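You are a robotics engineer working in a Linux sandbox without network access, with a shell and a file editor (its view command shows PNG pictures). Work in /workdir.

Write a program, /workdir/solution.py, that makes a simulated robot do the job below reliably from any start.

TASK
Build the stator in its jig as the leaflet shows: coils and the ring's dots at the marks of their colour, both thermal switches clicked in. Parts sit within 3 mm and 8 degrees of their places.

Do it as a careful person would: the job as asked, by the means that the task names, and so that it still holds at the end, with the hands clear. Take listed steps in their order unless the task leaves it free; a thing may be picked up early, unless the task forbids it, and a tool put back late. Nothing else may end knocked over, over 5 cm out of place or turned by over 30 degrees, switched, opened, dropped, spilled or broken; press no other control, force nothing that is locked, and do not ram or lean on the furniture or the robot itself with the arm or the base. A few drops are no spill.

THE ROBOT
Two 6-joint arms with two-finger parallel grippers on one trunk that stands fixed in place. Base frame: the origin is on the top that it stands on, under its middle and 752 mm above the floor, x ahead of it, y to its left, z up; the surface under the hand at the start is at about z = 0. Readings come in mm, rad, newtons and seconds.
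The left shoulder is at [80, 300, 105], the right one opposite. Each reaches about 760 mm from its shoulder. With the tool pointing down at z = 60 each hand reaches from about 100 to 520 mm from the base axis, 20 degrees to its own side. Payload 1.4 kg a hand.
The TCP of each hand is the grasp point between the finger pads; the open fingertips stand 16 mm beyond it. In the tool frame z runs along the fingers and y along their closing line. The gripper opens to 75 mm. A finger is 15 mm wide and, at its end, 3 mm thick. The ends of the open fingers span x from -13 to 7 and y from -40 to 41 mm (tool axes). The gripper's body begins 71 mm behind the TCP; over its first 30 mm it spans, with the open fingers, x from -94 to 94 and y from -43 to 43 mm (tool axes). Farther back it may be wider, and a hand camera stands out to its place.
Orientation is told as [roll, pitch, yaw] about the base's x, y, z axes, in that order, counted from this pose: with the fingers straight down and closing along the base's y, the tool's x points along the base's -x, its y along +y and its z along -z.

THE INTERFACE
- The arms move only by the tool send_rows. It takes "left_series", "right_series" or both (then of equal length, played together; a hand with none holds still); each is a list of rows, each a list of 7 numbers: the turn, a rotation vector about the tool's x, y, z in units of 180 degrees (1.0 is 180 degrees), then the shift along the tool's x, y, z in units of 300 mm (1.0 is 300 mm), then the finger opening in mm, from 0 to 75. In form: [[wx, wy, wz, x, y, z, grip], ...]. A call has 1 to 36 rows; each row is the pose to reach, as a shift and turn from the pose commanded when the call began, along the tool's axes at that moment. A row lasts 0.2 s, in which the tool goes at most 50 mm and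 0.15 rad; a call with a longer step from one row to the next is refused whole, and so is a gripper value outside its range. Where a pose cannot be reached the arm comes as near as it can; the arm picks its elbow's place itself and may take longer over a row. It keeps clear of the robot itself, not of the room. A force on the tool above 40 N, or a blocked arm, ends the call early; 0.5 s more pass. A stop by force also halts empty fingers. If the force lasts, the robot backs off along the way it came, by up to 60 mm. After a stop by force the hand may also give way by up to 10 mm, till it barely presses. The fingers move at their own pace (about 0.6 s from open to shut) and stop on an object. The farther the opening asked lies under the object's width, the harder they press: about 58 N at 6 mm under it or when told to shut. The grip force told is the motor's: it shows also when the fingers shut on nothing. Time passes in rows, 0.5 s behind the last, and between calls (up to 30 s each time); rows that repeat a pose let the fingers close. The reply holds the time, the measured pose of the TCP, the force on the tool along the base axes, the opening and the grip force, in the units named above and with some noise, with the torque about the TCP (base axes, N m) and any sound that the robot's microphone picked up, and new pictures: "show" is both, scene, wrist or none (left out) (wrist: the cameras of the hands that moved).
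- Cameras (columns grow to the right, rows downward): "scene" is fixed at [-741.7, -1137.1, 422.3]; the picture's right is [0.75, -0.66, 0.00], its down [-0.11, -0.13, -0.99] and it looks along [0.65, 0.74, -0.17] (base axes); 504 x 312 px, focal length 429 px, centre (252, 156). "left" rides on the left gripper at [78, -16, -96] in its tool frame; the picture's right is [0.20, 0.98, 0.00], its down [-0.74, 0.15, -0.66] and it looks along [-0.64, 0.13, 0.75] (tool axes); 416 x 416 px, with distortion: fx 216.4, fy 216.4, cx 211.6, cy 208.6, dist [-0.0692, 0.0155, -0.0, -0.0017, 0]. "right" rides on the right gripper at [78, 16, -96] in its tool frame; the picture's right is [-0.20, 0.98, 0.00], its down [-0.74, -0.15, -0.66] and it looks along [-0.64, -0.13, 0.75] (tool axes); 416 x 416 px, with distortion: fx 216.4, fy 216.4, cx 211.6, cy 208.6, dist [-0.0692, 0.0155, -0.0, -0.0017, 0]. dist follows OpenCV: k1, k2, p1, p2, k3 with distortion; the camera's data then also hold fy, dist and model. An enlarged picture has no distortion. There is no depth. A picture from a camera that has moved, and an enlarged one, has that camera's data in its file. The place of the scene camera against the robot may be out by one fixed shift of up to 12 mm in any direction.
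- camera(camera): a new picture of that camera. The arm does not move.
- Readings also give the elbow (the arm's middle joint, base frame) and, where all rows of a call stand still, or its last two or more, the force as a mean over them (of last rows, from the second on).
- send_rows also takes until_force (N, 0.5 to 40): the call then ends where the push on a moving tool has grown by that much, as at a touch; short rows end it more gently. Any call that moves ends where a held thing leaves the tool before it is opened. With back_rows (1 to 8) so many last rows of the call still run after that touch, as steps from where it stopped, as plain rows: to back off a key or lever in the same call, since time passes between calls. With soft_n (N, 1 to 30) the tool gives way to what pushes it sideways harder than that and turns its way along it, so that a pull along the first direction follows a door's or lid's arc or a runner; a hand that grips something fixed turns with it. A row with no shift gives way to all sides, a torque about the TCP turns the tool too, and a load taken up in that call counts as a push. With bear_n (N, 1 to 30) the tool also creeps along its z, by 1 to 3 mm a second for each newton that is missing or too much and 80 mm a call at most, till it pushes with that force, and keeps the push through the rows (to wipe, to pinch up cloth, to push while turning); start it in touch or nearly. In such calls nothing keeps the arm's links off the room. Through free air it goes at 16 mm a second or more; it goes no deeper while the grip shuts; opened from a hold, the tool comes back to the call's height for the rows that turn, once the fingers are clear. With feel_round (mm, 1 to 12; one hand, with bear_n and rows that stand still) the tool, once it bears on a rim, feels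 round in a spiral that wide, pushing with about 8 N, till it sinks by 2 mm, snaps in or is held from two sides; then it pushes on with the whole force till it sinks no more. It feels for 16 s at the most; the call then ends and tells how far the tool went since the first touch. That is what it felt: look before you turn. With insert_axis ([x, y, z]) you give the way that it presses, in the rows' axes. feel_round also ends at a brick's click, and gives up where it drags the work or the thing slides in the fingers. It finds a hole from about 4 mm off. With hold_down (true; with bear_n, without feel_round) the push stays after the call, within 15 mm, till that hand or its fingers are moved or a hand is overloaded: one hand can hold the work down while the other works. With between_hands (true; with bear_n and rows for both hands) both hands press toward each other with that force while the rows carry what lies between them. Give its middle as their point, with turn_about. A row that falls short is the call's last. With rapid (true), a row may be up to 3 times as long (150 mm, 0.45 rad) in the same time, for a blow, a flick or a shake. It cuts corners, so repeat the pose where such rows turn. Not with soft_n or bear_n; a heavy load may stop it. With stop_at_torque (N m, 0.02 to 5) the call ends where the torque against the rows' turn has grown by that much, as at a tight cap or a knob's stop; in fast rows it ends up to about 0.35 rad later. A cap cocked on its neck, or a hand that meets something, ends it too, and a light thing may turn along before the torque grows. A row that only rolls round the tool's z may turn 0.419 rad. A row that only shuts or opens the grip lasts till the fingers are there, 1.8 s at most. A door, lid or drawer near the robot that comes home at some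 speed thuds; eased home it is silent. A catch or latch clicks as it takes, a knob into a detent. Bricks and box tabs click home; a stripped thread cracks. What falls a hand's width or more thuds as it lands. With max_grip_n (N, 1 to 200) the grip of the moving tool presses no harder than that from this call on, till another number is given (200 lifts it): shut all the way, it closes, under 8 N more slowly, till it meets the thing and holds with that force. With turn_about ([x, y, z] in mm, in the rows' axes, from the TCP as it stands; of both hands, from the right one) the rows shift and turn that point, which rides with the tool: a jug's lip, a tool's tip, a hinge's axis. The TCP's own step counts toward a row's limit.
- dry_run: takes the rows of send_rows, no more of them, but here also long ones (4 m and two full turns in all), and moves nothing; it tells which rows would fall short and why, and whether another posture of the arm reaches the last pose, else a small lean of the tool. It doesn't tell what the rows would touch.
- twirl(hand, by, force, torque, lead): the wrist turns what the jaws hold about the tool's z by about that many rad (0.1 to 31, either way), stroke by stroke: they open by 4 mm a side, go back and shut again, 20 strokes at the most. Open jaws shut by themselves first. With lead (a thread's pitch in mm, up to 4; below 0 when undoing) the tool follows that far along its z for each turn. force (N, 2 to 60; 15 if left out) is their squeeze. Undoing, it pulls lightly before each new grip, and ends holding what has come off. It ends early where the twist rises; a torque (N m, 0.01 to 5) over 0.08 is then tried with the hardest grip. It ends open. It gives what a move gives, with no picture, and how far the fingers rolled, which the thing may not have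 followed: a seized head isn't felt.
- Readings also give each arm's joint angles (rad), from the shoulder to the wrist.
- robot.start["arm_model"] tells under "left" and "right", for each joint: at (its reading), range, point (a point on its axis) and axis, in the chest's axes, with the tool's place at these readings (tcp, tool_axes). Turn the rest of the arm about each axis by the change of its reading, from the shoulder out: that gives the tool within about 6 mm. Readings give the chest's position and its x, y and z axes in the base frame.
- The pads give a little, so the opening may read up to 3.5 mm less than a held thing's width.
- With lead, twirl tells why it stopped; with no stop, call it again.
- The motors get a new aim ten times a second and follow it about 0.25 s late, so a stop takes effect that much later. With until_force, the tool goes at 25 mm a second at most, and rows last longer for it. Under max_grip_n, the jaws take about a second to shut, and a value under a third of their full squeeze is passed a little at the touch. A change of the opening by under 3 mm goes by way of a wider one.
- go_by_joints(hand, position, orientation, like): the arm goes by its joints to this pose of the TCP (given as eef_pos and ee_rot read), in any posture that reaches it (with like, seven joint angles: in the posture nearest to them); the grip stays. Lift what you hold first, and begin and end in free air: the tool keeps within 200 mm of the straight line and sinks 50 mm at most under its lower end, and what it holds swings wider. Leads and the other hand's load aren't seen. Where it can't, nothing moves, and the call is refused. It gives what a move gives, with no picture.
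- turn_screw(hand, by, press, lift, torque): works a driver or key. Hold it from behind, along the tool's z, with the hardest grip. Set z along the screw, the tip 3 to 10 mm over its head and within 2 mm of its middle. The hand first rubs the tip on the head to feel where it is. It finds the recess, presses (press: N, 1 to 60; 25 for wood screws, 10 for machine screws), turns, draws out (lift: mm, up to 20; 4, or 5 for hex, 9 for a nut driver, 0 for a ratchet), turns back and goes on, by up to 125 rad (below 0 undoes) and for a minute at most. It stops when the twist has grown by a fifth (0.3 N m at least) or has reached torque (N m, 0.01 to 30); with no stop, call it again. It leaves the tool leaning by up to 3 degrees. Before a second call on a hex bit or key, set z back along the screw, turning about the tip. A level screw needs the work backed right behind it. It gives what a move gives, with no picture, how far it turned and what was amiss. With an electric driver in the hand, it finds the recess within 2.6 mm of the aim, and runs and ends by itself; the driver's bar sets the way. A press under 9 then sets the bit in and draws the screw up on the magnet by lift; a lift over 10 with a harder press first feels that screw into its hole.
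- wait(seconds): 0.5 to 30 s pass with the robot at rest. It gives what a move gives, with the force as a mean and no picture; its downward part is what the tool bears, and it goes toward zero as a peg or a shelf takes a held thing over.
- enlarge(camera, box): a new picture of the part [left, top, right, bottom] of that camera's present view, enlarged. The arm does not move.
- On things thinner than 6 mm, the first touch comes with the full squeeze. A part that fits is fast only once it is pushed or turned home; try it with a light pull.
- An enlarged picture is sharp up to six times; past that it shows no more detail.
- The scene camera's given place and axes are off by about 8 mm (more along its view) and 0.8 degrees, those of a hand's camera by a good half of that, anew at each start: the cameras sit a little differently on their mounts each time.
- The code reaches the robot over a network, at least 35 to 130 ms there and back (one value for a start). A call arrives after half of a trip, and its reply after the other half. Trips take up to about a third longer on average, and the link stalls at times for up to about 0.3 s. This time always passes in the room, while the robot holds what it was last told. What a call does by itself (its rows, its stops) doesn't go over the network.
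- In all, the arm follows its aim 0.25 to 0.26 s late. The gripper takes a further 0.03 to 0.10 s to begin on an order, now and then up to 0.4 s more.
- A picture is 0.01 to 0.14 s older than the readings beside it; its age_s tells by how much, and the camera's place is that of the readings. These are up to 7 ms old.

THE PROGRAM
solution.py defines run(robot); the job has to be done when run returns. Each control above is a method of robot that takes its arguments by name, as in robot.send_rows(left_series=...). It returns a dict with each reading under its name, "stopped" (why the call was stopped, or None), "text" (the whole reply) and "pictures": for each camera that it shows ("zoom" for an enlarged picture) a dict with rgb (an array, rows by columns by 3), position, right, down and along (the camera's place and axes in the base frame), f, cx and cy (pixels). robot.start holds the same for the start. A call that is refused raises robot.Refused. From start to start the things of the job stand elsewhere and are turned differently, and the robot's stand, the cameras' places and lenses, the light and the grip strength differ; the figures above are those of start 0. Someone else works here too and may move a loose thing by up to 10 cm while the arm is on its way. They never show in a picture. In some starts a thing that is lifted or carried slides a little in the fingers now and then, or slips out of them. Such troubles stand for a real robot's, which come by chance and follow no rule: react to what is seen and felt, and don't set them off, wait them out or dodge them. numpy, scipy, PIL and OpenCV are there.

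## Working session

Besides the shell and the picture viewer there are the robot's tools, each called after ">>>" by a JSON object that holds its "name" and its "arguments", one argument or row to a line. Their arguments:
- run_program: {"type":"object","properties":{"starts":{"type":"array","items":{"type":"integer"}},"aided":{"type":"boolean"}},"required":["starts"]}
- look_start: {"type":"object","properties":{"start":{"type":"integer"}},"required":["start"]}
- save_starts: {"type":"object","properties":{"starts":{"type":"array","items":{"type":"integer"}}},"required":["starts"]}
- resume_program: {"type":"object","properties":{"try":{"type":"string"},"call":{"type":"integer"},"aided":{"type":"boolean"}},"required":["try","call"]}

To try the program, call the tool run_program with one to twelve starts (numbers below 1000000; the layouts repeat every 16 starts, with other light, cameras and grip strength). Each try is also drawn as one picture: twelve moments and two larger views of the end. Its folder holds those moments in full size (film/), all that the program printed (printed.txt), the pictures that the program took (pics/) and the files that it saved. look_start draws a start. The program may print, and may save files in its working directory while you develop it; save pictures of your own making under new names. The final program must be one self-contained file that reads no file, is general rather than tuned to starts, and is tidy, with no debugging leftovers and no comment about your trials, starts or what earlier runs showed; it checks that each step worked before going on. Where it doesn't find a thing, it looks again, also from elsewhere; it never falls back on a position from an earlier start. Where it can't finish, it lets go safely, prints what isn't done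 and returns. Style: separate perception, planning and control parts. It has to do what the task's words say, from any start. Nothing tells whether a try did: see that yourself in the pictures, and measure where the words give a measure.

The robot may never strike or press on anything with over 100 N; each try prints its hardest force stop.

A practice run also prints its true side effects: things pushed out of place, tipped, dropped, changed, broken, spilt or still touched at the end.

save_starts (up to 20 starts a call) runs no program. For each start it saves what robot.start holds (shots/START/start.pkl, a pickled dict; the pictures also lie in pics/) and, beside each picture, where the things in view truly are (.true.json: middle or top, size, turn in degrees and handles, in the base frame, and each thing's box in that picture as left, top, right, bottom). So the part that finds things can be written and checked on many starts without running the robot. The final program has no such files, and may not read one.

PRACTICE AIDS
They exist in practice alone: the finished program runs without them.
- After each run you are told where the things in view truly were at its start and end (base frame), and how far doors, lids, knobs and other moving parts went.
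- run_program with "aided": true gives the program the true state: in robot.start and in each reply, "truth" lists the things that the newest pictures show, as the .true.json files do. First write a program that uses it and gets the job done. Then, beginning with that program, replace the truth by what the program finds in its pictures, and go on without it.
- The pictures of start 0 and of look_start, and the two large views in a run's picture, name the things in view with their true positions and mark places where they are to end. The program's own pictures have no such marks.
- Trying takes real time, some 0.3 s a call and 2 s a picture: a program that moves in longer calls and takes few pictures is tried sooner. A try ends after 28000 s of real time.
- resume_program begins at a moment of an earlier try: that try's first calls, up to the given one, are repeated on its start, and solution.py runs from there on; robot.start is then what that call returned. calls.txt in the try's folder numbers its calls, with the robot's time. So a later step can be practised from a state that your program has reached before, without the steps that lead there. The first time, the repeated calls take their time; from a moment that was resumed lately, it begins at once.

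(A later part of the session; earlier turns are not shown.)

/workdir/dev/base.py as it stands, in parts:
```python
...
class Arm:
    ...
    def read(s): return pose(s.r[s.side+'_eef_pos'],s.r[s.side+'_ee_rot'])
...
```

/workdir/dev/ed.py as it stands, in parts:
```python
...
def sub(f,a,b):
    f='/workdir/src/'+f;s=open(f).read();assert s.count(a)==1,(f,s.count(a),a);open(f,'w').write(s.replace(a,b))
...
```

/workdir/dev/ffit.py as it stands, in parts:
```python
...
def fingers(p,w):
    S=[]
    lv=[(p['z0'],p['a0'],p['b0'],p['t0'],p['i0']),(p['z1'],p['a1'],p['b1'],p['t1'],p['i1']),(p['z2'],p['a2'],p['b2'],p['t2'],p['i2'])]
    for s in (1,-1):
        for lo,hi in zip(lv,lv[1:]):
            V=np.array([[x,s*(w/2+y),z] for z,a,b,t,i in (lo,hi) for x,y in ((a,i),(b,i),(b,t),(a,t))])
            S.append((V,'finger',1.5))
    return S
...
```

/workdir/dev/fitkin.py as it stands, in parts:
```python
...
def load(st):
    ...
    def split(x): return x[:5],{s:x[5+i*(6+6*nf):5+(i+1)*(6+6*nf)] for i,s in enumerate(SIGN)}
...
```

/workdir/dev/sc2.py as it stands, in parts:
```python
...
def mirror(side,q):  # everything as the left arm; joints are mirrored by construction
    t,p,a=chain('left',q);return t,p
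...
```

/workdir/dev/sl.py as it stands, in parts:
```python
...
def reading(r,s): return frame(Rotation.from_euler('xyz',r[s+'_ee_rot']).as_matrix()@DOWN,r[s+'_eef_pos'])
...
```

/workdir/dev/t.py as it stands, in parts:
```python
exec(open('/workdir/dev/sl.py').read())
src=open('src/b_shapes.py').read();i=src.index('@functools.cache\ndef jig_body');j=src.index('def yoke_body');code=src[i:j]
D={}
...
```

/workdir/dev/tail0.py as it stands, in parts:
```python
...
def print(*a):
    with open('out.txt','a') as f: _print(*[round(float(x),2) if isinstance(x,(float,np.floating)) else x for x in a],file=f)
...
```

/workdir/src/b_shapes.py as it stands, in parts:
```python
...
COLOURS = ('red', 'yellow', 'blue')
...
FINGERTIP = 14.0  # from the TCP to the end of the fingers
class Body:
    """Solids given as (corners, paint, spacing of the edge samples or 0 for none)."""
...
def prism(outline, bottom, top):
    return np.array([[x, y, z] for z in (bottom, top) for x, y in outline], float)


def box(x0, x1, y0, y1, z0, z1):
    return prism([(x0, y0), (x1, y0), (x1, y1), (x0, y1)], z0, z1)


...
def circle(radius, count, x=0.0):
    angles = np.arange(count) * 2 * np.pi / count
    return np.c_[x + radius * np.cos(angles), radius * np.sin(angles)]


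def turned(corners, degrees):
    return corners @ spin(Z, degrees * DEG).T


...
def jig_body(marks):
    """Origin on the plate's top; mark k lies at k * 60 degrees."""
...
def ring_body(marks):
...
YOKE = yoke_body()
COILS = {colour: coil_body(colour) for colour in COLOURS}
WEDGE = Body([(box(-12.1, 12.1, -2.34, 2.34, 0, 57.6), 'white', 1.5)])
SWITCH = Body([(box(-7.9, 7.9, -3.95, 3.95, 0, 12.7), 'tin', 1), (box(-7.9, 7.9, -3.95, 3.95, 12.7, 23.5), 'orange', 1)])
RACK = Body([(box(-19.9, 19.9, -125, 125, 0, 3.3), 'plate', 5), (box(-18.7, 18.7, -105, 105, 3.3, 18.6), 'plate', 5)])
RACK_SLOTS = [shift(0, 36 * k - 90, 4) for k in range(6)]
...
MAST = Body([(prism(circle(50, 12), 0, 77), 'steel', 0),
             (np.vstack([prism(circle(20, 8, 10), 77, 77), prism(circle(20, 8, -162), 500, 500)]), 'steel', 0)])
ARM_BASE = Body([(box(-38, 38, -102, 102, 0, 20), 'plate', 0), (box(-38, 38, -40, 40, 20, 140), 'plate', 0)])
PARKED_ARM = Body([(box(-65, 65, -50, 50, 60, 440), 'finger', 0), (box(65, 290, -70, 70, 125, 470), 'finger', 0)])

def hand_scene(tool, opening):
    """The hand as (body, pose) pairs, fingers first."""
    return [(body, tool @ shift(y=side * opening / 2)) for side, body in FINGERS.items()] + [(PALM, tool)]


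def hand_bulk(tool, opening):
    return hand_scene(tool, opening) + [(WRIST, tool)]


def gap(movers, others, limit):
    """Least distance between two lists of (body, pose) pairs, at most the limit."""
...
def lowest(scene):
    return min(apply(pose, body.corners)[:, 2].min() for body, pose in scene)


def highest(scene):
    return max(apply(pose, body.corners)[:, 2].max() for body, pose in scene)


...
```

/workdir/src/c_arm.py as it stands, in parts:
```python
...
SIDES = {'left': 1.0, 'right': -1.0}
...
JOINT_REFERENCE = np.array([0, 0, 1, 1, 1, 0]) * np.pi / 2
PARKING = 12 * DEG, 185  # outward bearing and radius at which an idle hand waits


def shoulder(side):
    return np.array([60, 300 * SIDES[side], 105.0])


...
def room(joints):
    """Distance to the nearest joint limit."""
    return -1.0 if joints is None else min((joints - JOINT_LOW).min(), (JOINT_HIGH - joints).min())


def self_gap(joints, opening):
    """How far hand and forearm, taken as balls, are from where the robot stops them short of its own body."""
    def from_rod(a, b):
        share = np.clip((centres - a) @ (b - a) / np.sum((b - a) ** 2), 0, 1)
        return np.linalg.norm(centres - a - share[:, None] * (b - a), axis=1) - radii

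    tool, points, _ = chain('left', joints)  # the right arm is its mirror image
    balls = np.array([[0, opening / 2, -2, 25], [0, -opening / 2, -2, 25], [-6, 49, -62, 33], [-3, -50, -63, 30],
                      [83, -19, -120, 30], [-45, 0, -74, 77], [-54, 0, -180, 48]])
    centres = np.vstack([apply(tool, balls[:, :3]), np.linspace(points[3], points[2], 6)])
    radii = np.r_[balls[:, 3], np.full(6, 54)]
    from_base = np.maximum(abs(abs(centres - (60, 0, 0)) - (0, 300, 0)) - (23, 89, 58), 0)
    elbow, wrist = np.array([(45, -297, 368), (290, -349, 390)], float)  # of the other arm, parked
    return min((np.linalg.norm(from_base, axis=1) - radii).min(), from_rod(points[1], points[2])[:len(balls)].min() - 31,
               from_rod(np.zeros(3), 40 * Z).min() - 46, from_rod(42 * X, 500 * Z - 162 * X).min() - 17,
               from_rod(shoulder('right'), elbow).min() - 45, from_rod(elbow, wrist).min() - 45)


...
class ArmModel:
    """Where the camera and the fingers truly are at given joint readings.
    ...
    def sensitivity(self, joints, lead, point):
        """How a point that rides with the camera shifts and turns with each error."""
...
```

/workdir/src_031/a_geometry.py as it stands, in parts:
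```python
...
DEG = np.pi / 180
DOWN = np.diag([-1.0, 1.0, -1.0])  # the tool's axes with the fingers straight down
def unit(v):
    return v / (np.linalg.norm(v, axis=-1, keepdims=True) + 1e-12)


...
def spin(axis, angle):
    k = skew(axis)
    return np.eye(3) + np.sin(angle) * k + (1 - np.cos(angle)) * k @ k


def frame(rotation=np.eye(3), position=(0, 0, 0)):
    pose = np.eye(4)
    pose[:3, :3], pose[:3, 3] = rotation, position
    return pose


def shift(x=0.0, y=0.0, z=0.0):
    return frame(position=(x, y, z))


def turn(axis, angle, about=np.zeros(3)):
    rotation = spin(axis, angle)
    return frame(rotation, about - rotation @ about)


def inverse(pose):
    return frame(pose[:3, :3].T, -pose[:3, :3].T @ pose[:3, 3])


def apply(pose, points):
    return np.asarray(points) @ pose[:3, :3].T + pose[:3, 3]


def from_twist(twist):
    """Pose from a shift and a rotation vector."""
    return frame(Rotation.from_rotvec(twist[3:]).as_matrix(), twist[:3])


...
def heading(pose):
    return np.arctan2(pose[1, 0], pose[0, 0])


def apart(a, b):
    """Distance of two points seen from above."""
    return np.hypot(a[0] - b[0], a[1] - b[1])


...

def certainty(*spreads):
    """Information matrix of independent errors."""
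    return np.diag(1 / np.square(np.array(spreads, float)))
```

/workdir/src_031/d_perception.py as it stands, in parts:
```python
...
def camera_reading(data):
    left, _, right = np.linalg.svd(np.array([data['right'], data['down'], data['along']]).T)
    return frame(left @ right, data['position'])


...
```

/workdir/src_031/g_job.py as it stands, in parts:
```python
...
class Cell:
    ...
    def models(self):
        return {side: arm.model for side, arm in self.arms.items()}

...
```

```bash
cd /workdir && cat > /tmp/e2.py <<'EOF'
exec(open('/workdir/dev/ed.py').read())
sub('b_shapes.py',"""ARM_BASE = Body([(box(-38, 38, -102, 102, 0, 20), 'plate', 0), (box(-38, 38, -40, 40, 20, 140), 'plate', 0)])
""","")
sub('c_arm.py',"PARKING = 12 * DEG, 185  # outward bearing and radius at which an idle hand waits\n","")
sub('c_arm.py',"""    elbow, wrist = np.array([(45, -297, 368), (290, -349, 390)], float)  # of the other arm, parked
""","")
sub('c_arm.py',"from_rod(shoulder('right'), elbow).min() - 45, from_rod(elbow, wrist).min() - 45)","from_rod(shoulder('right'), shoulder('right') + (-15, 5, 265)).min() - 40)")
sub('a_geometry.py','''def certainty(''','''def tipped(start, end):
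    """The least rotation that takes one direction to another."""
    return Rotation.align_vectors([end], [start])[0].as_matrix()


def certainty(''')
EOF
python3 /tmp/e2.py; cat > src/e_planning.py <<'EOF'
# ======================================================================================
# Planning
# ======================================================================================

WANTED = {'yoke': 1, 'red': 2, 'yellow': 2, 'blue': 2, 'wedge': 6, 'ring': 1, 'switch': 2}  # in the leaflet's order
JOINT_MARGIN = 0.035
PARKING_RADIUS = 185
REGRIP_COST = 2.0
PAD = np.array([1.0, 0.0, FINGERTIP - 6])  # the point between the pads that a grip is built round


class Grip:
    """A pose of the tool in a part's frame, the part's width there, and how little it is liked."""

    def __init__(self, tool, width, cost, is_sideways):
        self.tool, self.width, self.cost, self.is_sideways = tool, width, cost, is_sideways


def top_grips(point, directions, width, cost=0.0):
    """Grips on a standing part; a direction (degrees) runs across the line along which the fingers close."""
    return [Grip(shift(*point) @ turn(Z, direction * DEG) @ turn(Y, -pitch * DEG) @ frame(DOWN) @ shift(*-PAD), width, cost, False)
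            for direction in directions for pitch in (0, 10, -10, 20, -20, 30, -30, 40, -40, 50, 60)]


def side_grips(point, direction, width, depth, pitches):
    """Grips on a lying part, with the fingertips reaching so deep past its axis; pitches count from that axis."""
    grips = []
    for half, sign, pitch in itertools.product((0, 180), (1, -1), np.array(pitches) * DEG):
        back = 6 * np.sin(pitch) + 5.7 * abs(np.cos(pitch)) - depth
        pose = shift(*point) @ turn(Z, (direction + half) * DEG) @ shift(-sign * back) @ turn(Y, -sign * pitch)
        grips.append(Grip(pose @ frame(DOWN) @ shift(*-PAD), width, 0.5, True))
    return grips


class Sort:
    """How one sort of part is handled.

    symmetry: in how many turns about its axis it looks the same.
    weight, push: in N; push is what seats it.
    rim: how far above its seat it meets the rim of its hole.
    toe, slack, lean: the point that goes in first, how far aside it is set down, and the tilt (degrees) that lowers it.
    rests: for each side that it can rest on, that side's direction and the cost of setting it down so.
    """

    def __init__(self, body, symmetry, weight, push, rim, grips, rests=(((0, 0, -1), 0),), toe=(0, 0, 0), slack=(0, 0), lean=(0, 0)):
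        self.body, self.symmetry, self.weight, self.push, self.rim = body, symmetry, weight, push, rim
        self.toe, self.slack, self.lean = np.array(toe, float), np.array(slack, float), np.array(lean) * DEG
        self.all_grips, self.rests = grips, []
        for down, cost in rests:
            pose = frame(tipped(down, -Z)) @ shift(*-body.centre)
            self.rests.append((shift(z=-lowest([(body, pose)])) @ pose, cost))

    @functools.cached_property
    def grips(self):
        return [grip for grip in self.all_grips if gap(hand_bulk(grip.tool, grip.width + 1.5), [(self.body, np.eye(4))], 1) > 0]

    def resting_poses(self, index, step):
        """Poses on the bench at the origin, on one of its sides, in turns that lie a step (degrees) apart."""
        period = 360 if index else 360 / self.symmetry
        return [turn(Z, angle * DEG) @ self.rests[index][0] for angle in np.arange(0, period, step)]

    def entry(self, mirror=(1, 1)):
        """The toe, and the pose from the seat in which the part is set on the rim."""
        toe = self.toe * (*mirror, 1)
        tilt = turn(X, -self.lean[1] * mirror[1], toe) @ turn(Y, self.lean[0] * mirror[0], toe)
        return toe, shift(*self.slack * mirror, self.rim) @ tilt


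RIGHTING, LEVEL = (45, 50, 55, 60, 65, 70), (80, 90, 105, 120)  # pitches that can stand a part up, and others
SORTS = {
    'yoke': Sort(YOKE, 6, weight=6.5, push=4, rim=11,
                 grips=[grip for k in range(6) for side in (1, -1)
                        for grip in top_grips(turned(np.array([45.5, 8 * side, 20]), 60 * k), [60 * k - 90 * side], 11)]),
    'coil': Sort(COILS['red'], 1, weight=1.0, push=5, rim=28, toe=(17.4, 6.2, 9.4), slack=(-1.7, -0.8), lean=(0, 2),
                 grips=top_grips((0, 0, 56), (0, 180), 12) + top_grips((0, 0, 56), (90, 270), 18, 1)
                 + side_grips((0, 0, 55.5), 0, 12, 6, RIGHTING + LEVEL) + side_grips((0, 0, 55.5), 90, 18, 2, RIGHTING + LEVEL)
                 + side_grips((4.2, 0, 25), 90, 26.4, 2, (60, 70) + LEVEL),
                 rests=(((0, 0, -1), 0), ((-1, 0, 0), 0), ((-.48, .877, 0), 0), ((-.48, -.877, 0), 0), ((1, 0, 0), 1))),
    'wedge': Sort(WEDGE, 2, weight=0.1, push=5, rim=58,
                  grips=[grip for x in (-8.5, 8.5) for grip in top_grips((x, 0, 55.5), (0, 180), 4.6)]
                  + side_grips((0, 0, 52), 90, 24.2, 1.7, RIGHTING + LEVEL) + side_grips((0, 0, 29), 90, 24.2, 1.7, (70, 90, 110))
                  + side_grips((0, 0, 52), 0, 4.6, 0, RIGHTING + LEVEL),
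                  rests=(((0, 0, -1), 8), ((0, 1, 0), 0), ((1, 0, 0), 2))),
    'ring': Sort(ring_body(COLOURS * 2), 2, weight=0.6, push=5, rim=6,
                 grips=[grip for y in (-28, 28) for directions, width in (((0, 180), 14.8), ((90, 270), 22.8))
                        for grip in top_grips((0, y, 23.5), directions, width)]),
    'switch': Sort(SWITCH, 2, weight=0.1, push=20, rim=8, toe=(7.9, 3.95, 0), slack=(-2, -1.8), lean=(5, 7),
                   grips=top_grips((0, 0, 21), (0, 180), 7.9)
                   + [grip for direction, width, depth in ((90, 15.8, 3.2), (0, 7.9, 4))
                      for z, pitches in ((19, RIGHTING + LEVEL), (4.5, (125, 130, 135)))
                      for grip in side_grips((0, 0, z), direction, width, depth, pitches)],
                   rests=(((0, 0, -1), 0), ((0, 1, 0), 0), ((1, 0, 0), 0), ((0, 0, 1), np.inf)))}


def sort_of(kind):
    return SORTS['coil' if kind in COLOURS else kind]


class Part:
    """A loose thing, or one that is seated in the jig."""

    def __init__(self, kind, body, pose):
        self.kind, self.sort, self.body, self.pose = kind, sort_of(kind), body, pose
        self.seated = self.confirmed = self.clicked = False
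        self.tolls = {}  # added costs of the ways of holding it that have failed

    @property
    def centre(self):
        return apply(self.pose, self.body.centre)

    @property
    def twins(self):
        """Its pose, and for a lying wedge also that with the other end as its top."""
        is_reversible = self.kind == 'wedge' and self.pose[2, 2] < 0.7
        return [self.pose] + [self.pose @ turn(Y, np.pi, self.body.centre)] * int(is_reversible)


class Load:
    """A part in the fingers; slip is how it has moved from the planned grip, as a twist about the pads."""

    def __init__(self, part, grip, slip):
        self.part, self.grip, self.slip = part, grip, slip

    @property
    def pose(self):
        return shift(*PAD) @ from_twist(self.slip) @ shift(*-PAD) @ inverse(self.grip.tool)


class Bench:
    """What is known to stand on the bench."""

    def __init__(self):
        self.jig = self.marks = self.rack = self.leaflet = None
        self.parts = []
        self.losses = []  # (kind, point) of the parts that have gone astray
        self.clutter = []  # (body, pose) of things that are no parts

    def fixed(self):
        jig = None if self.jig is None else (jig_body(self.marks), self.jig)
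        return [entry for entry in (jig, self.rack) if entry] + self.clutter

    def low_things(self, *without):
        return self.fixed() + [(part.body, part.pose) for part in self.parts if part not in without]

    def parking(self, side):
        """The bearing at which an idle arm waits: ahead, and turned away from the jig."""
        toward = -90 * DEG if self.jig is None else SIDES[side] * bearing_to(side, self.jig[:3, 3])
        return SIDES[side] * np.clip(toward + 65 * DEG, 12 * DEG, 45 * DEG)

    def tall_things(self, side):
        """What an arm has to pass round: the mast, the other arm and the leaflet."""
        other = 'left' if side == 'right' else 'right'
        parked = shift(*shoulder(other)[:2]) @ turn(Z, self.parking(other))
        return [(MAST, np.eye(4)), (PARKED_ARM, parked)] + [self.leaflet] * bool(self.leaflet)

    def ceiling(self, *without):
        """The height above which hand and load pass over all but the tall things."""
        return max([66.0] + [highest([entry]) for entry in self.low_things(*without)]) + 12

    def is_over_jig(self, point):
        return apart(point, self.jig[:3, 3]) < 110

    def strike_off(self, part):
        """Forgets a part that is no longer where it was believed to be."""
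        self.parts.remove(part)
        self.losses.append((part.kind, part.centre))

    def missing(self):
        return {kind for kind, count in WANTED.items() if sum(part.kind == kind for part in self.parts) < count}

    def loose(self, kind):
        return [part for part in self.parts if part.kind == kind and not part.seated]

    def seated(self, kind):
        return [part for part in self.parts if part.kind == kind and part.seated]

    def guide(self, kind):
        """The seated part that gives a kind of part its place."""
        return None if kind == 'yoke' else next(iter(self.seated('ring' if kind == 'switch' else 'yoke')), None)

    def seats(self, kind):
        """The free places of a kind of part, with the turns in which it fits."""
        if kind == 'yoke':
            return [self.jig @ shift(z=9) @ turn(Z, 60 * k * DEG) for k in range(6)]
        if self.guide(kind) is None:
            return []
        guide, halves = self.guide(kind).pose, (np.eye(4), turn(Z, np.pi))
        foot = guide @ shift(z=-9) @ turn(Z, -round(heading(inverse(self.jig) @ guide) / (60 * DEG)) * 60 * DEG)
        slots = [foot @ turn(Z, 60 * k * DEG) for k in range(6)]
        if kind in COLOURS:
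            seats = [slot @ shift(28) for slot, colour in zip(slots, self.marks) if colour == kind]
        elif kind == 'wedge':
            seats = [slot @ turn(Z, 30 * DEG) @ shift(31.5) @ half for slot in slots for half in halves]
        elif kind == 'ring':
            seats = [foot @ shift(z=52) @ half for half in halves]
        else:
            seats = [guide @ end @ shift(0, 28, 16) @ half for end in halves for half in halves]
        return [seat for seat in seats if all(apart(seat[:3, 3], part.pose[:3, 3]) > 10 for part in self.seated(kind))]


# ---- Postures and routes ----

def reach(model, tool, lean=0.0, about=np.zeros(3), margin=JOINT_MARGIN):
    """Joints for a tool pose, leaning outward about a point of the tool if need be; None if there are none."""
    across = np.cross(unit((tool[:3, 3] - shoulder(model.side)) * (1, 1, 0)), Z)
    for angle in np.arange(0, lean + 1e-6, 2 * DEG):
        joints = model.joints(turn(across, angle, apply(tool, about)) @ tool)
        if room(joints) > margin:
            return joints
    return None


def drawn_back(tool, distance):
    """The tool moved as nearly upward as it can go with a part between its open fingers."""
    return shift(*distance * unit(Z - tool[2, 1] * tool[:3, 1])) @ tool


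def bearing_to(side, point):
    return np.arctan2(*(point - shoulder(side))[1::-1])


def looking_at(model, point, distance, bearing, slope, roll=0.0, rise=0.36):
    """The tool pose whose camera sees a point in the clear upper part of its picture."""
    rotation = spin(Z, bearing) @ spin(Y, -slope) @ spin(Z, roll) @ DOWN
    camera = frame(rotation) @ model.mount
    return frame(rotation, point - apply(camera, distance * unit(np.array([0, -rise, 1]))))


def is_roomy(model, bench, joints, margin=8.0):
    """Whether the open hand stands above the low things and clear of the tall ones and of the robot."""
    if room(joints) < JOINT_MARGIN or self_gap(joints, 75) < 12:
        return False
    hand = hand_bulk(model.tool(joints), 75)
    return lowest(hand) > bench.ceiling() + margin - 12 and gap(hand, bench.tall_things(model.side), margin + 10) >= margin + 10


def overlook(model, bearing, radius, roll=0.0):
    """Joints from which the camera looks over the bench."""
    position = shoulder(model.side) * (1, 1, 0) + spin(Z, bearing) @ (radius, 0, 150)
    return reach(model, frame(spin(Z, bearing + roll) @ DOWN, position), 30 * DEG)


def viewpoints(model, bench, point, distance, offsets=(0, 0.8, -0.8, 1.6, -1.6)):
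    """Joints from which the camera sees a point from above, each from another side."""
    for offset in offsets:
        for rise, slope, share in itertools.product((0.36, 0.7, 0.1), (0, 0.2, 0.4, 0.6, 0.8), (1, 0.8, 1.25)):
            tool = looking_at(model, point, share * distance, bearing_to(model.side, point) + offset, slope, rise=rise)
            joints = model.joints(tool)
            if is_roomy(model, bench, joints):
                yield joints
                break


def calibration_poses(model, bench, count):
    """Joints with the jig in view that tell the most about the arm's errors, in a short round."""
    random, centre, options = np.random.default_rng(0), bench.jig[:3, 3], []
    for _ in range(1500):
        tool = looking_at(model, centre, random.uniform(200, 380), bearing_to(model.side, centre) + random.uniform(-1.5, 1.5),
                          random.uniform(-0.2, 0.6), random.uniform(-1.6, 1.6))
        joints = model.joints(shift(*random.uniform(-20, 20, 2)) @ tool)
        if len(options) < 120 and room(joints) > 0.08 and is_roomy(model, bench, joints, 35):
            eye = unit(model.camera(joints)[:3, 3] - centre)
            if eye[2] > 0.6:
                slope = model.sensitivity(joints, 0.0, centre) * model.SPREAD
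                options.append((joints, slope / np.array([.3, .3, .3, .0015, .0015, .0015])[:, None]))
    information, chosen = np.eye(len(model.SPREAD)), []
    while options and len(chosen) < count:
        gains = [np.linalg.slogdet(information + slope.T @ slope)[1] for _, slope in options]
        joints, slope = options.pop(int(np.argmax(gains)))
        information += slope.T @ slope
        chosen.append(joints)
    return chosen[:1] + sorted(chosen[1:], key=lambda joints: joints[5])


def route(model, bench, start, goal, opening, load=None):
    """Joint waypoints from start to goal that pass over the low things and round the tall ones, or None."""
    def bulk(joints):
        tool = model.tool(joints)
        return hand_bulk(tool, opening) + ([(load.part.body, tool @ load.pose)] if load else [])

    def raised(joints, extra=0.0):
        steps = [joints]
        for _ in range(12):
            missing = ceiling + extra - lowest(bulk(steps[-1]))
            if missing < 1:
                break
            tool = shift(z=min(missing + 1, 25)) @ model.tool(steps[-1])
            inward = unit((shoulder(model.side) - tool[:3, 3]) * (1, 1, 0))
            pivot, least = load.pose[:3, 3] if load else PAD, min(8, self_gap(steps[-1], opening))
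            options = (reach(model, shift(*pull * inward) @ tool, 20 * DEG, pivot) for pull in (0, 4, -4, 10, -10, 20, -20))
            steps.append(next((joints for joints in options if joints is not None and self_gap(joints, opening) >= least), steps[-1]))
        return steps

    @functools.cache
    def is_free(first, second):
        a, b = nodes[first], nodes[second]
        for joints in np.linspace(a, b, int(abs(b - a).max() / 0.06) + 3)[1:-1]:
            scene = bulk(joints)
            spare = 12 * min(1, abs(joints - a).max() / 0.3, abs(joints - b).max() / 0.3)  # the ends may lie nearer
            if lowest(scene) < floor or self_gap(joints, opening) < spare + nearest or gap(scene, tall, 13) < spare:
                return False
        return True

    ceiling, tall = bench.ceiling(load and load.part), bench.tall_things(model.side)
    up, down = raised(start), raised(goal)[::-1]
    nodes = [up[-1], down[0]]
    floor = min(ceiling - 6, *(lowest(bulk(joints)) - 3 for joints in nodes))
    nearest = min(0, *(self_gap(joints, opening) - 2 for joints in nodes))
    if is_free(0, 1):
        return up[1:] + down
    bearings = -SIDES[model.side] * np.linspace(start[0], goal[0], 3)
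    bearings = [*bearings, bearings.min() - 0.4, bearings.max() + 0.4]
    rolls = {round(SIDES[model.side] * joints[5], 2) for joints in (start, goal, 0 * goal)}
    detours = [overlook(model, *station) for station in itertools.product(bearings, (150, 200, 290, 380), rolls)]
    nodes += [raised(joints, 25)[-1] for joints in nodes + detours if joints is not None and self_gap(joints, opening) > nearest]
    lengths = np.array([[0.3 + np.linalg.norm(a - b) for a in nodes] for b in nodes])
    while True:
        distances, previous = dijkstra(lengths, indices=1, return_predecessors=True)
        if np.isinf(distances[0]):
            return None
        path = [0]
        while path[-1] != 1:
            path.append(previous[path[-1]])
        blocked = next((edge for edge in itertools.pairwise(path) if not is_free(*sorted(edge))), None)
        if blocked is None:
            return up[1:] + [nodes[index] for index in path[1:-1]] + down
        lengths[blocked] = lengths[blocked[::-1]] = np.inf


# ---- Choosing grips and carries ----

def posture_cost(model, tool, opening):
    """Cost of bringing the tool to a pose, by its tilt, its view, and how near the arm comes to its limits."""
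    tilt = np.arccos(np.clip(-tool[2, 2], -1, 1)) / DEG
    if tilt > 72 or apart(tool[:3, 3], shoulder(model.side)) > 760 or lowest(hand_bulk(tool, opening)) < 0:
        return np.inf
    cost = tilt / 40 + (tilt / 42) ** 2 + 2 * max(0, (tool @ model.mount)[2, 2] + 0.45)
    for pose in (tool, drawn_back(tool, 30)):
        joints = model.joints(pose)
        if room(joints) < JOINT_MARGIN or (spare := self_gap(joints, opening)) < 2:
            return np.inf
        cost += 0.05 / room(joints) + (7 / spare) ** 2
    return cost


def clearance_cost(bench, side, others, tool, opening):
    """Cost of the open hand's nearness to other things; only the fingertips may come right down to the bench."""
    hand = hand_bulk(tool, opening)
    least = min(gap(hand, others, 6), gap(hand, bench.tall_things(side), 12) - 6, lowest(hand[2:]) - 1)
    if abs(tool[2, 1]) > 0.15:
        least = gap(hand_bulk(drawn_back(tool, 25), opening), others, least)
    return np.inf if least < 0.5 else 3 / least - 0.5


def widest_opening(bench, part, tool, width):
    """How far the fingers can open round a part without coming near another thing."""
    others = bench.low_things(part)
    hands = ((spare, hand_scene(tool, width + spare)) for spare in (20, 16, 12, 9, 7))
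    return width + next((spare for spare, hand in hands if gap(hand, others, 2) >= 2 and lowest(hand) > -1), 5)


class Stand:
    """A pose that a part is taken from or brought to, with the cost of each way (arm and grip) of holding it there."""

    def __init__(self, models, bench, part, pose, others, toll=0.0, is_seat=False):
        self.bench, self.part, self.pose, self.others, self.is_seat = bench, part, pose, others, is_seat
        self.spare = 4 if is_seat else 10
        self.ways = list(itertools.product(models, part.sort.grips))
        self.costs = np.array([posture_cost(models[side], pose @ grip.tool, grip.width + self.spare) + (grip.cost + toll) / 2
                               + 5 * (is_seat and grip.is_sideways) for side, grip in self.ways])
        self.lifts = {}  # for the ways whose clearance has been reckoned: how far above this pose the part is let go

    def reckon_clearance(self, way):
        side, grip = self.ways[way]
        lifts = [lift for lift in (0, 10, 20, 30) if lift == 0 or self.is_seat and grip.is_sideways and lift < self.part.sort.rim - 15]
        cost, self.lifts[way] = min((lift / 10 + clearance_cost(self.bench, side, self.others, shift(z=lift) @ self.pose @ grip.tool,
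                                                                grip.width + self.spare), lift) for lift in lifts)
        self.costs[way] += cost


class Move:
    """One carry, to a seat or to a place on the bench; its cost covers all carries up to the seat."""

    def __init__(self, cost, start, way, goal):
        self.cost, self.part, self.start, self.goal = cost, start.part, start.pose, goal.pose
        self.way, (self.side, self.grip) = way, start.ways[way]
        self.is_final, self.lift = goal.is_seat, goal.lifts[way]


def cheapest_move(starts, seats, stops=()):
    """The first carry of the cheapest chain from one of some starts, by way of stops on the bench, to a seat; or None."""
    goals = [*seats, *stops]
    while True:
        table = np.array([goal.costs for goal in goals])
        onward = np.r_[np.zeros(len(seats)), np.full(len(stops), np.inf)]
        for _ in range(3 if stops else 0):
            onward[len(seats):] = (table + (table + onward[:, None]).min(0)).min(1)[len(seats):] + REGRIP_COST
        by_way = (table + onward[:, None]).min(0)
        stand = min(starts, key=lambda start: (start.costs + by_way).min())
        cost, carries = (stand.costs + by_way).min(), []
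        if np.isinf(cost):
            return None
        while not stand.is_seat:
            way = (stand.costs + by_way).argmin()
            carries.append((stand, way, goals[(table[:, way] + onward).argmin()]))
            stand = carries[-1][2]
        unsure = [(stand, way) for start, way, goal in carries for stand in (start, goal) if way not in stand.lifts]
        if not unsure:
            return Move(cost, *carries[0])
        unsure[0][0].reckon_clearance(unsure[0][1])


def free_places(bench, part):
    """Places on the bench where a part can be set down, well apart, those near the jig first."""
    clearing = Body([(prism(circle(part.body.radius + 22, 12), 0, 60), 'bench', 0)])
    others = bench.low_things() + bench.tall_things('left') + bench.tall_things('right')
    grid = itertools.product(np.arange(140, 560, 20), np.arange(-440, 441, 20))
    chosen = []
    for place in sorted(grid, key=lambda place: apart(place, bench.jig[:3, 3])):
        if all(apart(place, other) > 90 for other in chosen) and gap([(clearing, shift(*place))], others, 1) >= 1:
            chosen.append(place)
            yield shift(*place)


def next_move(models, bench, kind):
    """The next carry for a kind of part: into a seat if that can be done well, else by way of the bench."""
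    parts = [part for part in bench.loose(kind) if bench.is_over_jig(part.centre)] or bench.loose(kind)
    starts = [Stand(models, bench, part, pose, bench.low_things(part)) for part in parts for pose in part.twins]
    for start in starts:
        for way, toll in start.part.tolls.items():
            start.costs[way] += toll
    seats = [Stand(models, bench, parts[0], pose, bench.low_things(*parts), is_seat=True) for pose in bench.seats(kind)]
    if len(starts) == len(seats) == 2:  # the first of a pair should leave the second a seat that it can take
        plans = [[cheapest_move([start], [seat]) for start, seat in zip(starts, order)] for order in (seats, seats[::-1])]
        moves = min(plans, key=lambda plan: sum(move.cost if move else 20 for move in plan))
        move = min(filter(None, moves), key=lambda move: move.cost, default=None)
    else:
        move = cheapest_move(starts, seats)
    if move and move.cost < 7:
        return move
    sort, stops, places = parts[0].sort, [], list(itertools.islice(free_places(bench, parts[0]), 10))
    rounds = [(place, [0]) for place in places] + [(place, range(1, len(sort.rests))) for place in places]
    for count, (place, sides) in enumerate(rounds):
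        stops += [Stand(models, bench, parts[0], place @ pose, bench.low_things(), sort.rests[index][1])
                  for index in sides if sort.rests[index][1] < np.inf for pose in sort.resting_poses(index, 45)]
        move = cheapest_move(starts, seats, stops)
        if move and move.cost < 7 + count:
            break
    return move


def parking_pose(model, bench, load):
    """Where and how a part in the fingers can be set on the bench, or None."""
    sort, opening = load.part.sort, load.grip.width + 10
    for place in itertools.islice(free_places(bench, load.part), 20):
        options = []
        for index, (_, toll) in enumerate(sort.rests):
            for angle in np.arange(0, 360, 30) * DEG:
                goal = place @ turn(Z, angle) @ sort.rests[index][0]
                options.append((toll + 3 * bool(index) + posture_cost(model, goal @ inverse(load.pose), opening), goal))
        for cost, goal in sorted(options, key=lambda option: option[0]):
            if cost < np.inf and clearance_cost(bench, model.side, bench.low_things(load.part), goal @ inverse(load.pose), opening) < 2:
                return goal
    return None


EOF
cat > dev/plan.py <<'EOF'
exec(open('/workdir/dev/sl.py').read())
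def truth(n):
    T={}
    for f in glob.glob(f'/workdir/shots/{n}/pics/*.true.json'):
        for t in json.load(open(f))['things']: T[(t['name'],tuple(t['centre']))]=t['yaw']
    return T
def nominal():
    st=pickle.load(open('/workdir/shots/0/start.pkl','rb'));M={}
    for s in SIDES:
        M[s]=ArmModel(s,inverse(reading(st,s))@camera_reading(st['pictures'][s]))
    return M
def bench_of(n):
    b=Bench();T=truth(n);W=sorted([(p,y) for (k,p),y in T.items() if 'wedge' in k]);mid=np.mean([W[0][0],W[-1][0]],0);a=W[0][1]*DEG
    R=shift(*mid[:2])@turn(Z,a);b.rack=RACK,R;b.marks=COLOURS*2
    b.jig=R@shift(-73,258,8)@turn(Z,np.pi/2)
    b.parts=[Part('wedge',WEDGE,R@s) for s in RACK_SLOTS]
    for (k,p),y in T.items():
        kind=k.split()[0] if 'coil' in k else k.split()[-1]
        if kind in WANTED and kind!='wedge':
            body={'yoke':YOKE,'switch':SWITCH,'ring':ring_body(b.marks),**COILS}[kind]
            b.parts.append(Part(kind,body,shift(*p[:2])@turn(Z,y*DEG)@shift(*-body.centre[:2])))
    return b
def play(M,b,kinds=WANTED,say=print):
    for kind in kinds:
        out=[]
        while b.loose(kind):
            t=time.time();m=next_move(M,b,kind)
            if not m: out.append('NONE%s'%b.loose(kind)[0].centre[:2].round());b.parts.remove(b.loose(kind)[0]);continue
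            tl=lambda p:round(np.arccos(-(p@m.grip.tool)[2,2])/DEG)
            out.append('%s%s%.1f[%d,%d%s]%s'%(m.side[0],'' if m.is_final else '>',m.cost,tl(m.start),tl(m.goal),' L%d'%m.lift if m.lift else '','(%ds)'%(time.time()-t) if time.time()-t>4 else ''))
            m.part.pose,m.part.seated=m.goal,m.is_final
        if out: say(' ',kind,' '.join(out))
if __name__=='__main__' and len(sys.argv)>1:
    M=nominal()
    for n in eval(sys.argv[1]):
        L=[];play(M,bench_of(n),say=lambda *a:L.append(' '.join(a[1:])));print(n,' | '.join(L),flush=True)
EOF
python3 - <<'EOF'
exec(open('/workdir/dev/sl.py').read())
for k,s in SORTS.items(): print(k,len(s.all_grips),len(s.grips))
EOF
(timeout 550 python3 dev/plan.py "[0,1,3,4,5,6,7]" > /tmp/p1.txt 2>&1 &  timeout 550 python3 dev/plan.py "[14,9,10,11,12,13,15]" > /tmp/p2.txt 2>&1; wait; cat /tmp/p1.txt /tmp/p2.txt)
```

```text
yoke 132 72
coil 148 119
wedge 136 136
ring 88 24
switch 126 126
0 yoke l0.5[0,0] | red l0.7[0,0] l1.0[0,0] | yellow l1.2[10,10] l1.7[0,0] | blue l0.6[0,0] l2.8[0,0] | wedge r1.3[0,0] r2.3[10,10] r2.3[10,10] r2.6[10,10] r2.7[10,10] r2.9[20,20] | ring l1.0[0,0] | switch r1.4[10,10]
1 yoke l0.5[0,0] | red r0.7[0,0] l1.1[10,10] | yellow r1.0[0,0] l1.5[10,10] | blue l1.8[0,0] l>6.9[20,20] r1.0[0,0] | wedge r1.0[0,0] r1.1[0,0] r1.1[0,0] r1.2[0,0] r2.6[10,10] r2.6[10,10] | ring r0.7[0,0] | switch r0.7[0,0]
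3 yoke l0.5[0,0] | red l1.2[10,10] l1.3[10,10] | yellow l1.8[0,0] l2.0[0,0] | blue l2.3[10,10] l>11.8[30,30](9s) l1.1[0,0] | wedge r1.2[0,0] r1.5[0,0] r1.9[10,10] r1.9[10,10] r2.6[10,10] r2.7[10,10] | ring r1.0[0,0] | switch r1.2[10,10] r1.5[10,10]
4 yoke l0.4[0,0] | red l0.9[0,0] r1.4[10,10] | yellow l0.8[0,0] l1.4[0,0] | blue l>7.4[20,20](4s) r1.5[0,0] l>12.9[55,55](12s) l1.3[10,10] | wedge r1.9[10,10] r2.1[10,10] r2.8[20,20] r2.9[20,20] r3.0[20,20] r5.0[30,30] | ring r0.6[0,0] | switch r0.7[0,0] r1.2[0,0]
Traceback (most recent call last):
  File "/workdir/dev/plan.py", line 36, in <module>
    L=[];play(M,bench_of(n),say=lambda *a:L.append(' '.join(a[1:])));print(n,' | '.join(L),flush=True)
         ~~~~^^^^^^^^^^^^^^^^^^^^^^^^^^^^^^^^^^^^^^^^^^^^^^^^^^^^^^^
  File "/workdir/dev/plan.py", line 27, in play
    t=time.time();m=next_move(M,b,kind)
                    ~~~~~~~~~^^^^^^^^^^
  File "/workdir/src/e_planning.py", line 438, in next_move
    move = cheapest_move(starts, seats)
  File "/workdir/src/e_planning.py", line 398, in cheapest_move
    by_way = (table + onward[:, None]).min(0)
ValueError: zero-size array to reduction operation minimum which has no identity
14 yoke r0.5[0,0] | red r1.3[0,0] r2.9[20,20] | yellow r1.2[10,10] | blue r1.1[0,0] r1.8[10,10] | wedge r4.9[30,30] r7.3[40,40] r7.8[40,40] r15.0[50,50 L20](8s) r16.3[55,55 L20](9s) NONE[ 714. -361.] | ring r0.8[0,0] | switch r1.0[0,0] r1.6[0,0]
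9 yoke l0.6[0,0] | red r0.8[0,0] l2.8[20,20] | yellow l2.3[10,10] l2.7[10,10] | blue l2.3[10,10] l2.8[20,20] | wedge r1.1[0,0] r1.2[0,0] r1.5[0,0] r1.8[10,10] r2.6[10,10] r2.6[10,10] | ring r>5.8[10,10] r1.3[10,10] | switch r0.9[0,0] r1.2[10,10]
Traceback (most recent call last):
  File "/workdir/dev/plan.py", line 36, in <module>
    L=[];play(M,bench_of(n),say=lambda *a:L.append(' '.join(a[1:])));print(n,' | '.join(L),flush=True)
         ~~~~^^^^^^^^^^^^^^^^^^^^^^^^^^^^^^^^^^^^^^^^^^^^^^^^^^^^^^^
  File "/workdir/dev/plan.py", line 27, in play
    t=time.time();m=next_move(M,b,kind)
                    ~~~~~~~~~^^^^^^^^^^
  File "/workdir/src/e_planning.py", line 438, in next_move
    move = cheapest_move(starts, seats)
  File "/workdir/src/e_planning.py", line 398, in cheapest_move
    by_way = (table + onward[:, None]).min(0)
ValueError: zero-size array to reduction operation minimum which has no identity
```

```bash
cd /workdir && sed -i 's/\[(self.body, np.eye(4))\], 1) > 0\]/[(self.body, np.eye(4))], 1) > -1]/' src/e_planning.py && sed -i 's/        while b.loose(kind):/        while b.loose(kind) and b.seats(kind):/' dev/plan.py && cat > /tmp/t.py <<'EOF'
exec(open('/workdir/dev/plan.py').read())
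M=nominal();b=bench_of(14);m=M['right']
for w in b.loose('wedge'):
    print(w.centre.round(),round(apart(w.centre,shoulder('right'))),end=': ')
    for g in w.sort.grips:
        t=w.pose@g.tool;q=m.joints(t);q2=m.joints(shift(z=30)@t)
        if room(q)>0.03 and room(q2)>.03 and -t[2,2]>0.2: print('%d/%d'%(g.width,round(np.arccos(-t[2,2])/DEG)),end=' ')
    print()
# how far with free orientation
for p in (30,40,50,60,70,80):
    for az in (0,40,50):
        r=600
        while room(m.joints(shift(60+r,-300,59)@turn(Z,az*DEG)@turn(Y,-p*DEG)@frame(DOWN)@shift(*-PAD)))>0.03 or r==600: r+=2
        print(p,az,r,end='; ')
EOF
python3 /tmp/t.py
```

```text
[ 714. -361.   33.] 657: 24/60 24/65 24/70 24/70 4/70 
[ 689. -335.   33.] 630: 4/60 24/55 24/60 24/65 24/70 24/70 4/60 4/65 4/70 
[ 663. -310.   33.] 603: 4/50 4/60 4/60 24/50 24/55 24/60 24/65 24/70 24/70 4/50 4/55 4/60 4/65 4/70 
[ 638. -284.   33.] 578: 4/40 4/50 4/60 4/50 4/60 24/45 24/50 24/55 24/60 24/65 24/70 24/70 4/45 4/50 4/55 4/60 4/65 4/70 
[ 612. -259.   33.] 554: 4/40 4/50 4/60 4/40 4/50 4/60 24/45 24/50 24/55 24/60 24/65 24/70 24/70 4/45 4/50 4/55 4/60 4/65 4/70 
[ 587. -233.   33.] 531: 4/30 4/40 4/50 4/60 4/30 4/40 4/50 4/60 24/45 24/50 24/55 24/60 24/65 24/70 24/70 4/45 4/50 4/55 4/60 4/65 4/70 
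30 0 602; 30 40 602; 30 50 602; 40 0 628; 40 40 602; 40 50 602; 50 0 672; 50 40 632; 50 50 608; 60 0 712; 60 40 666; 60 50 638; 70 0 744; 70 40 696; 70 50 666; 80 0 768; 80 40 718; 80 50 692; 
```

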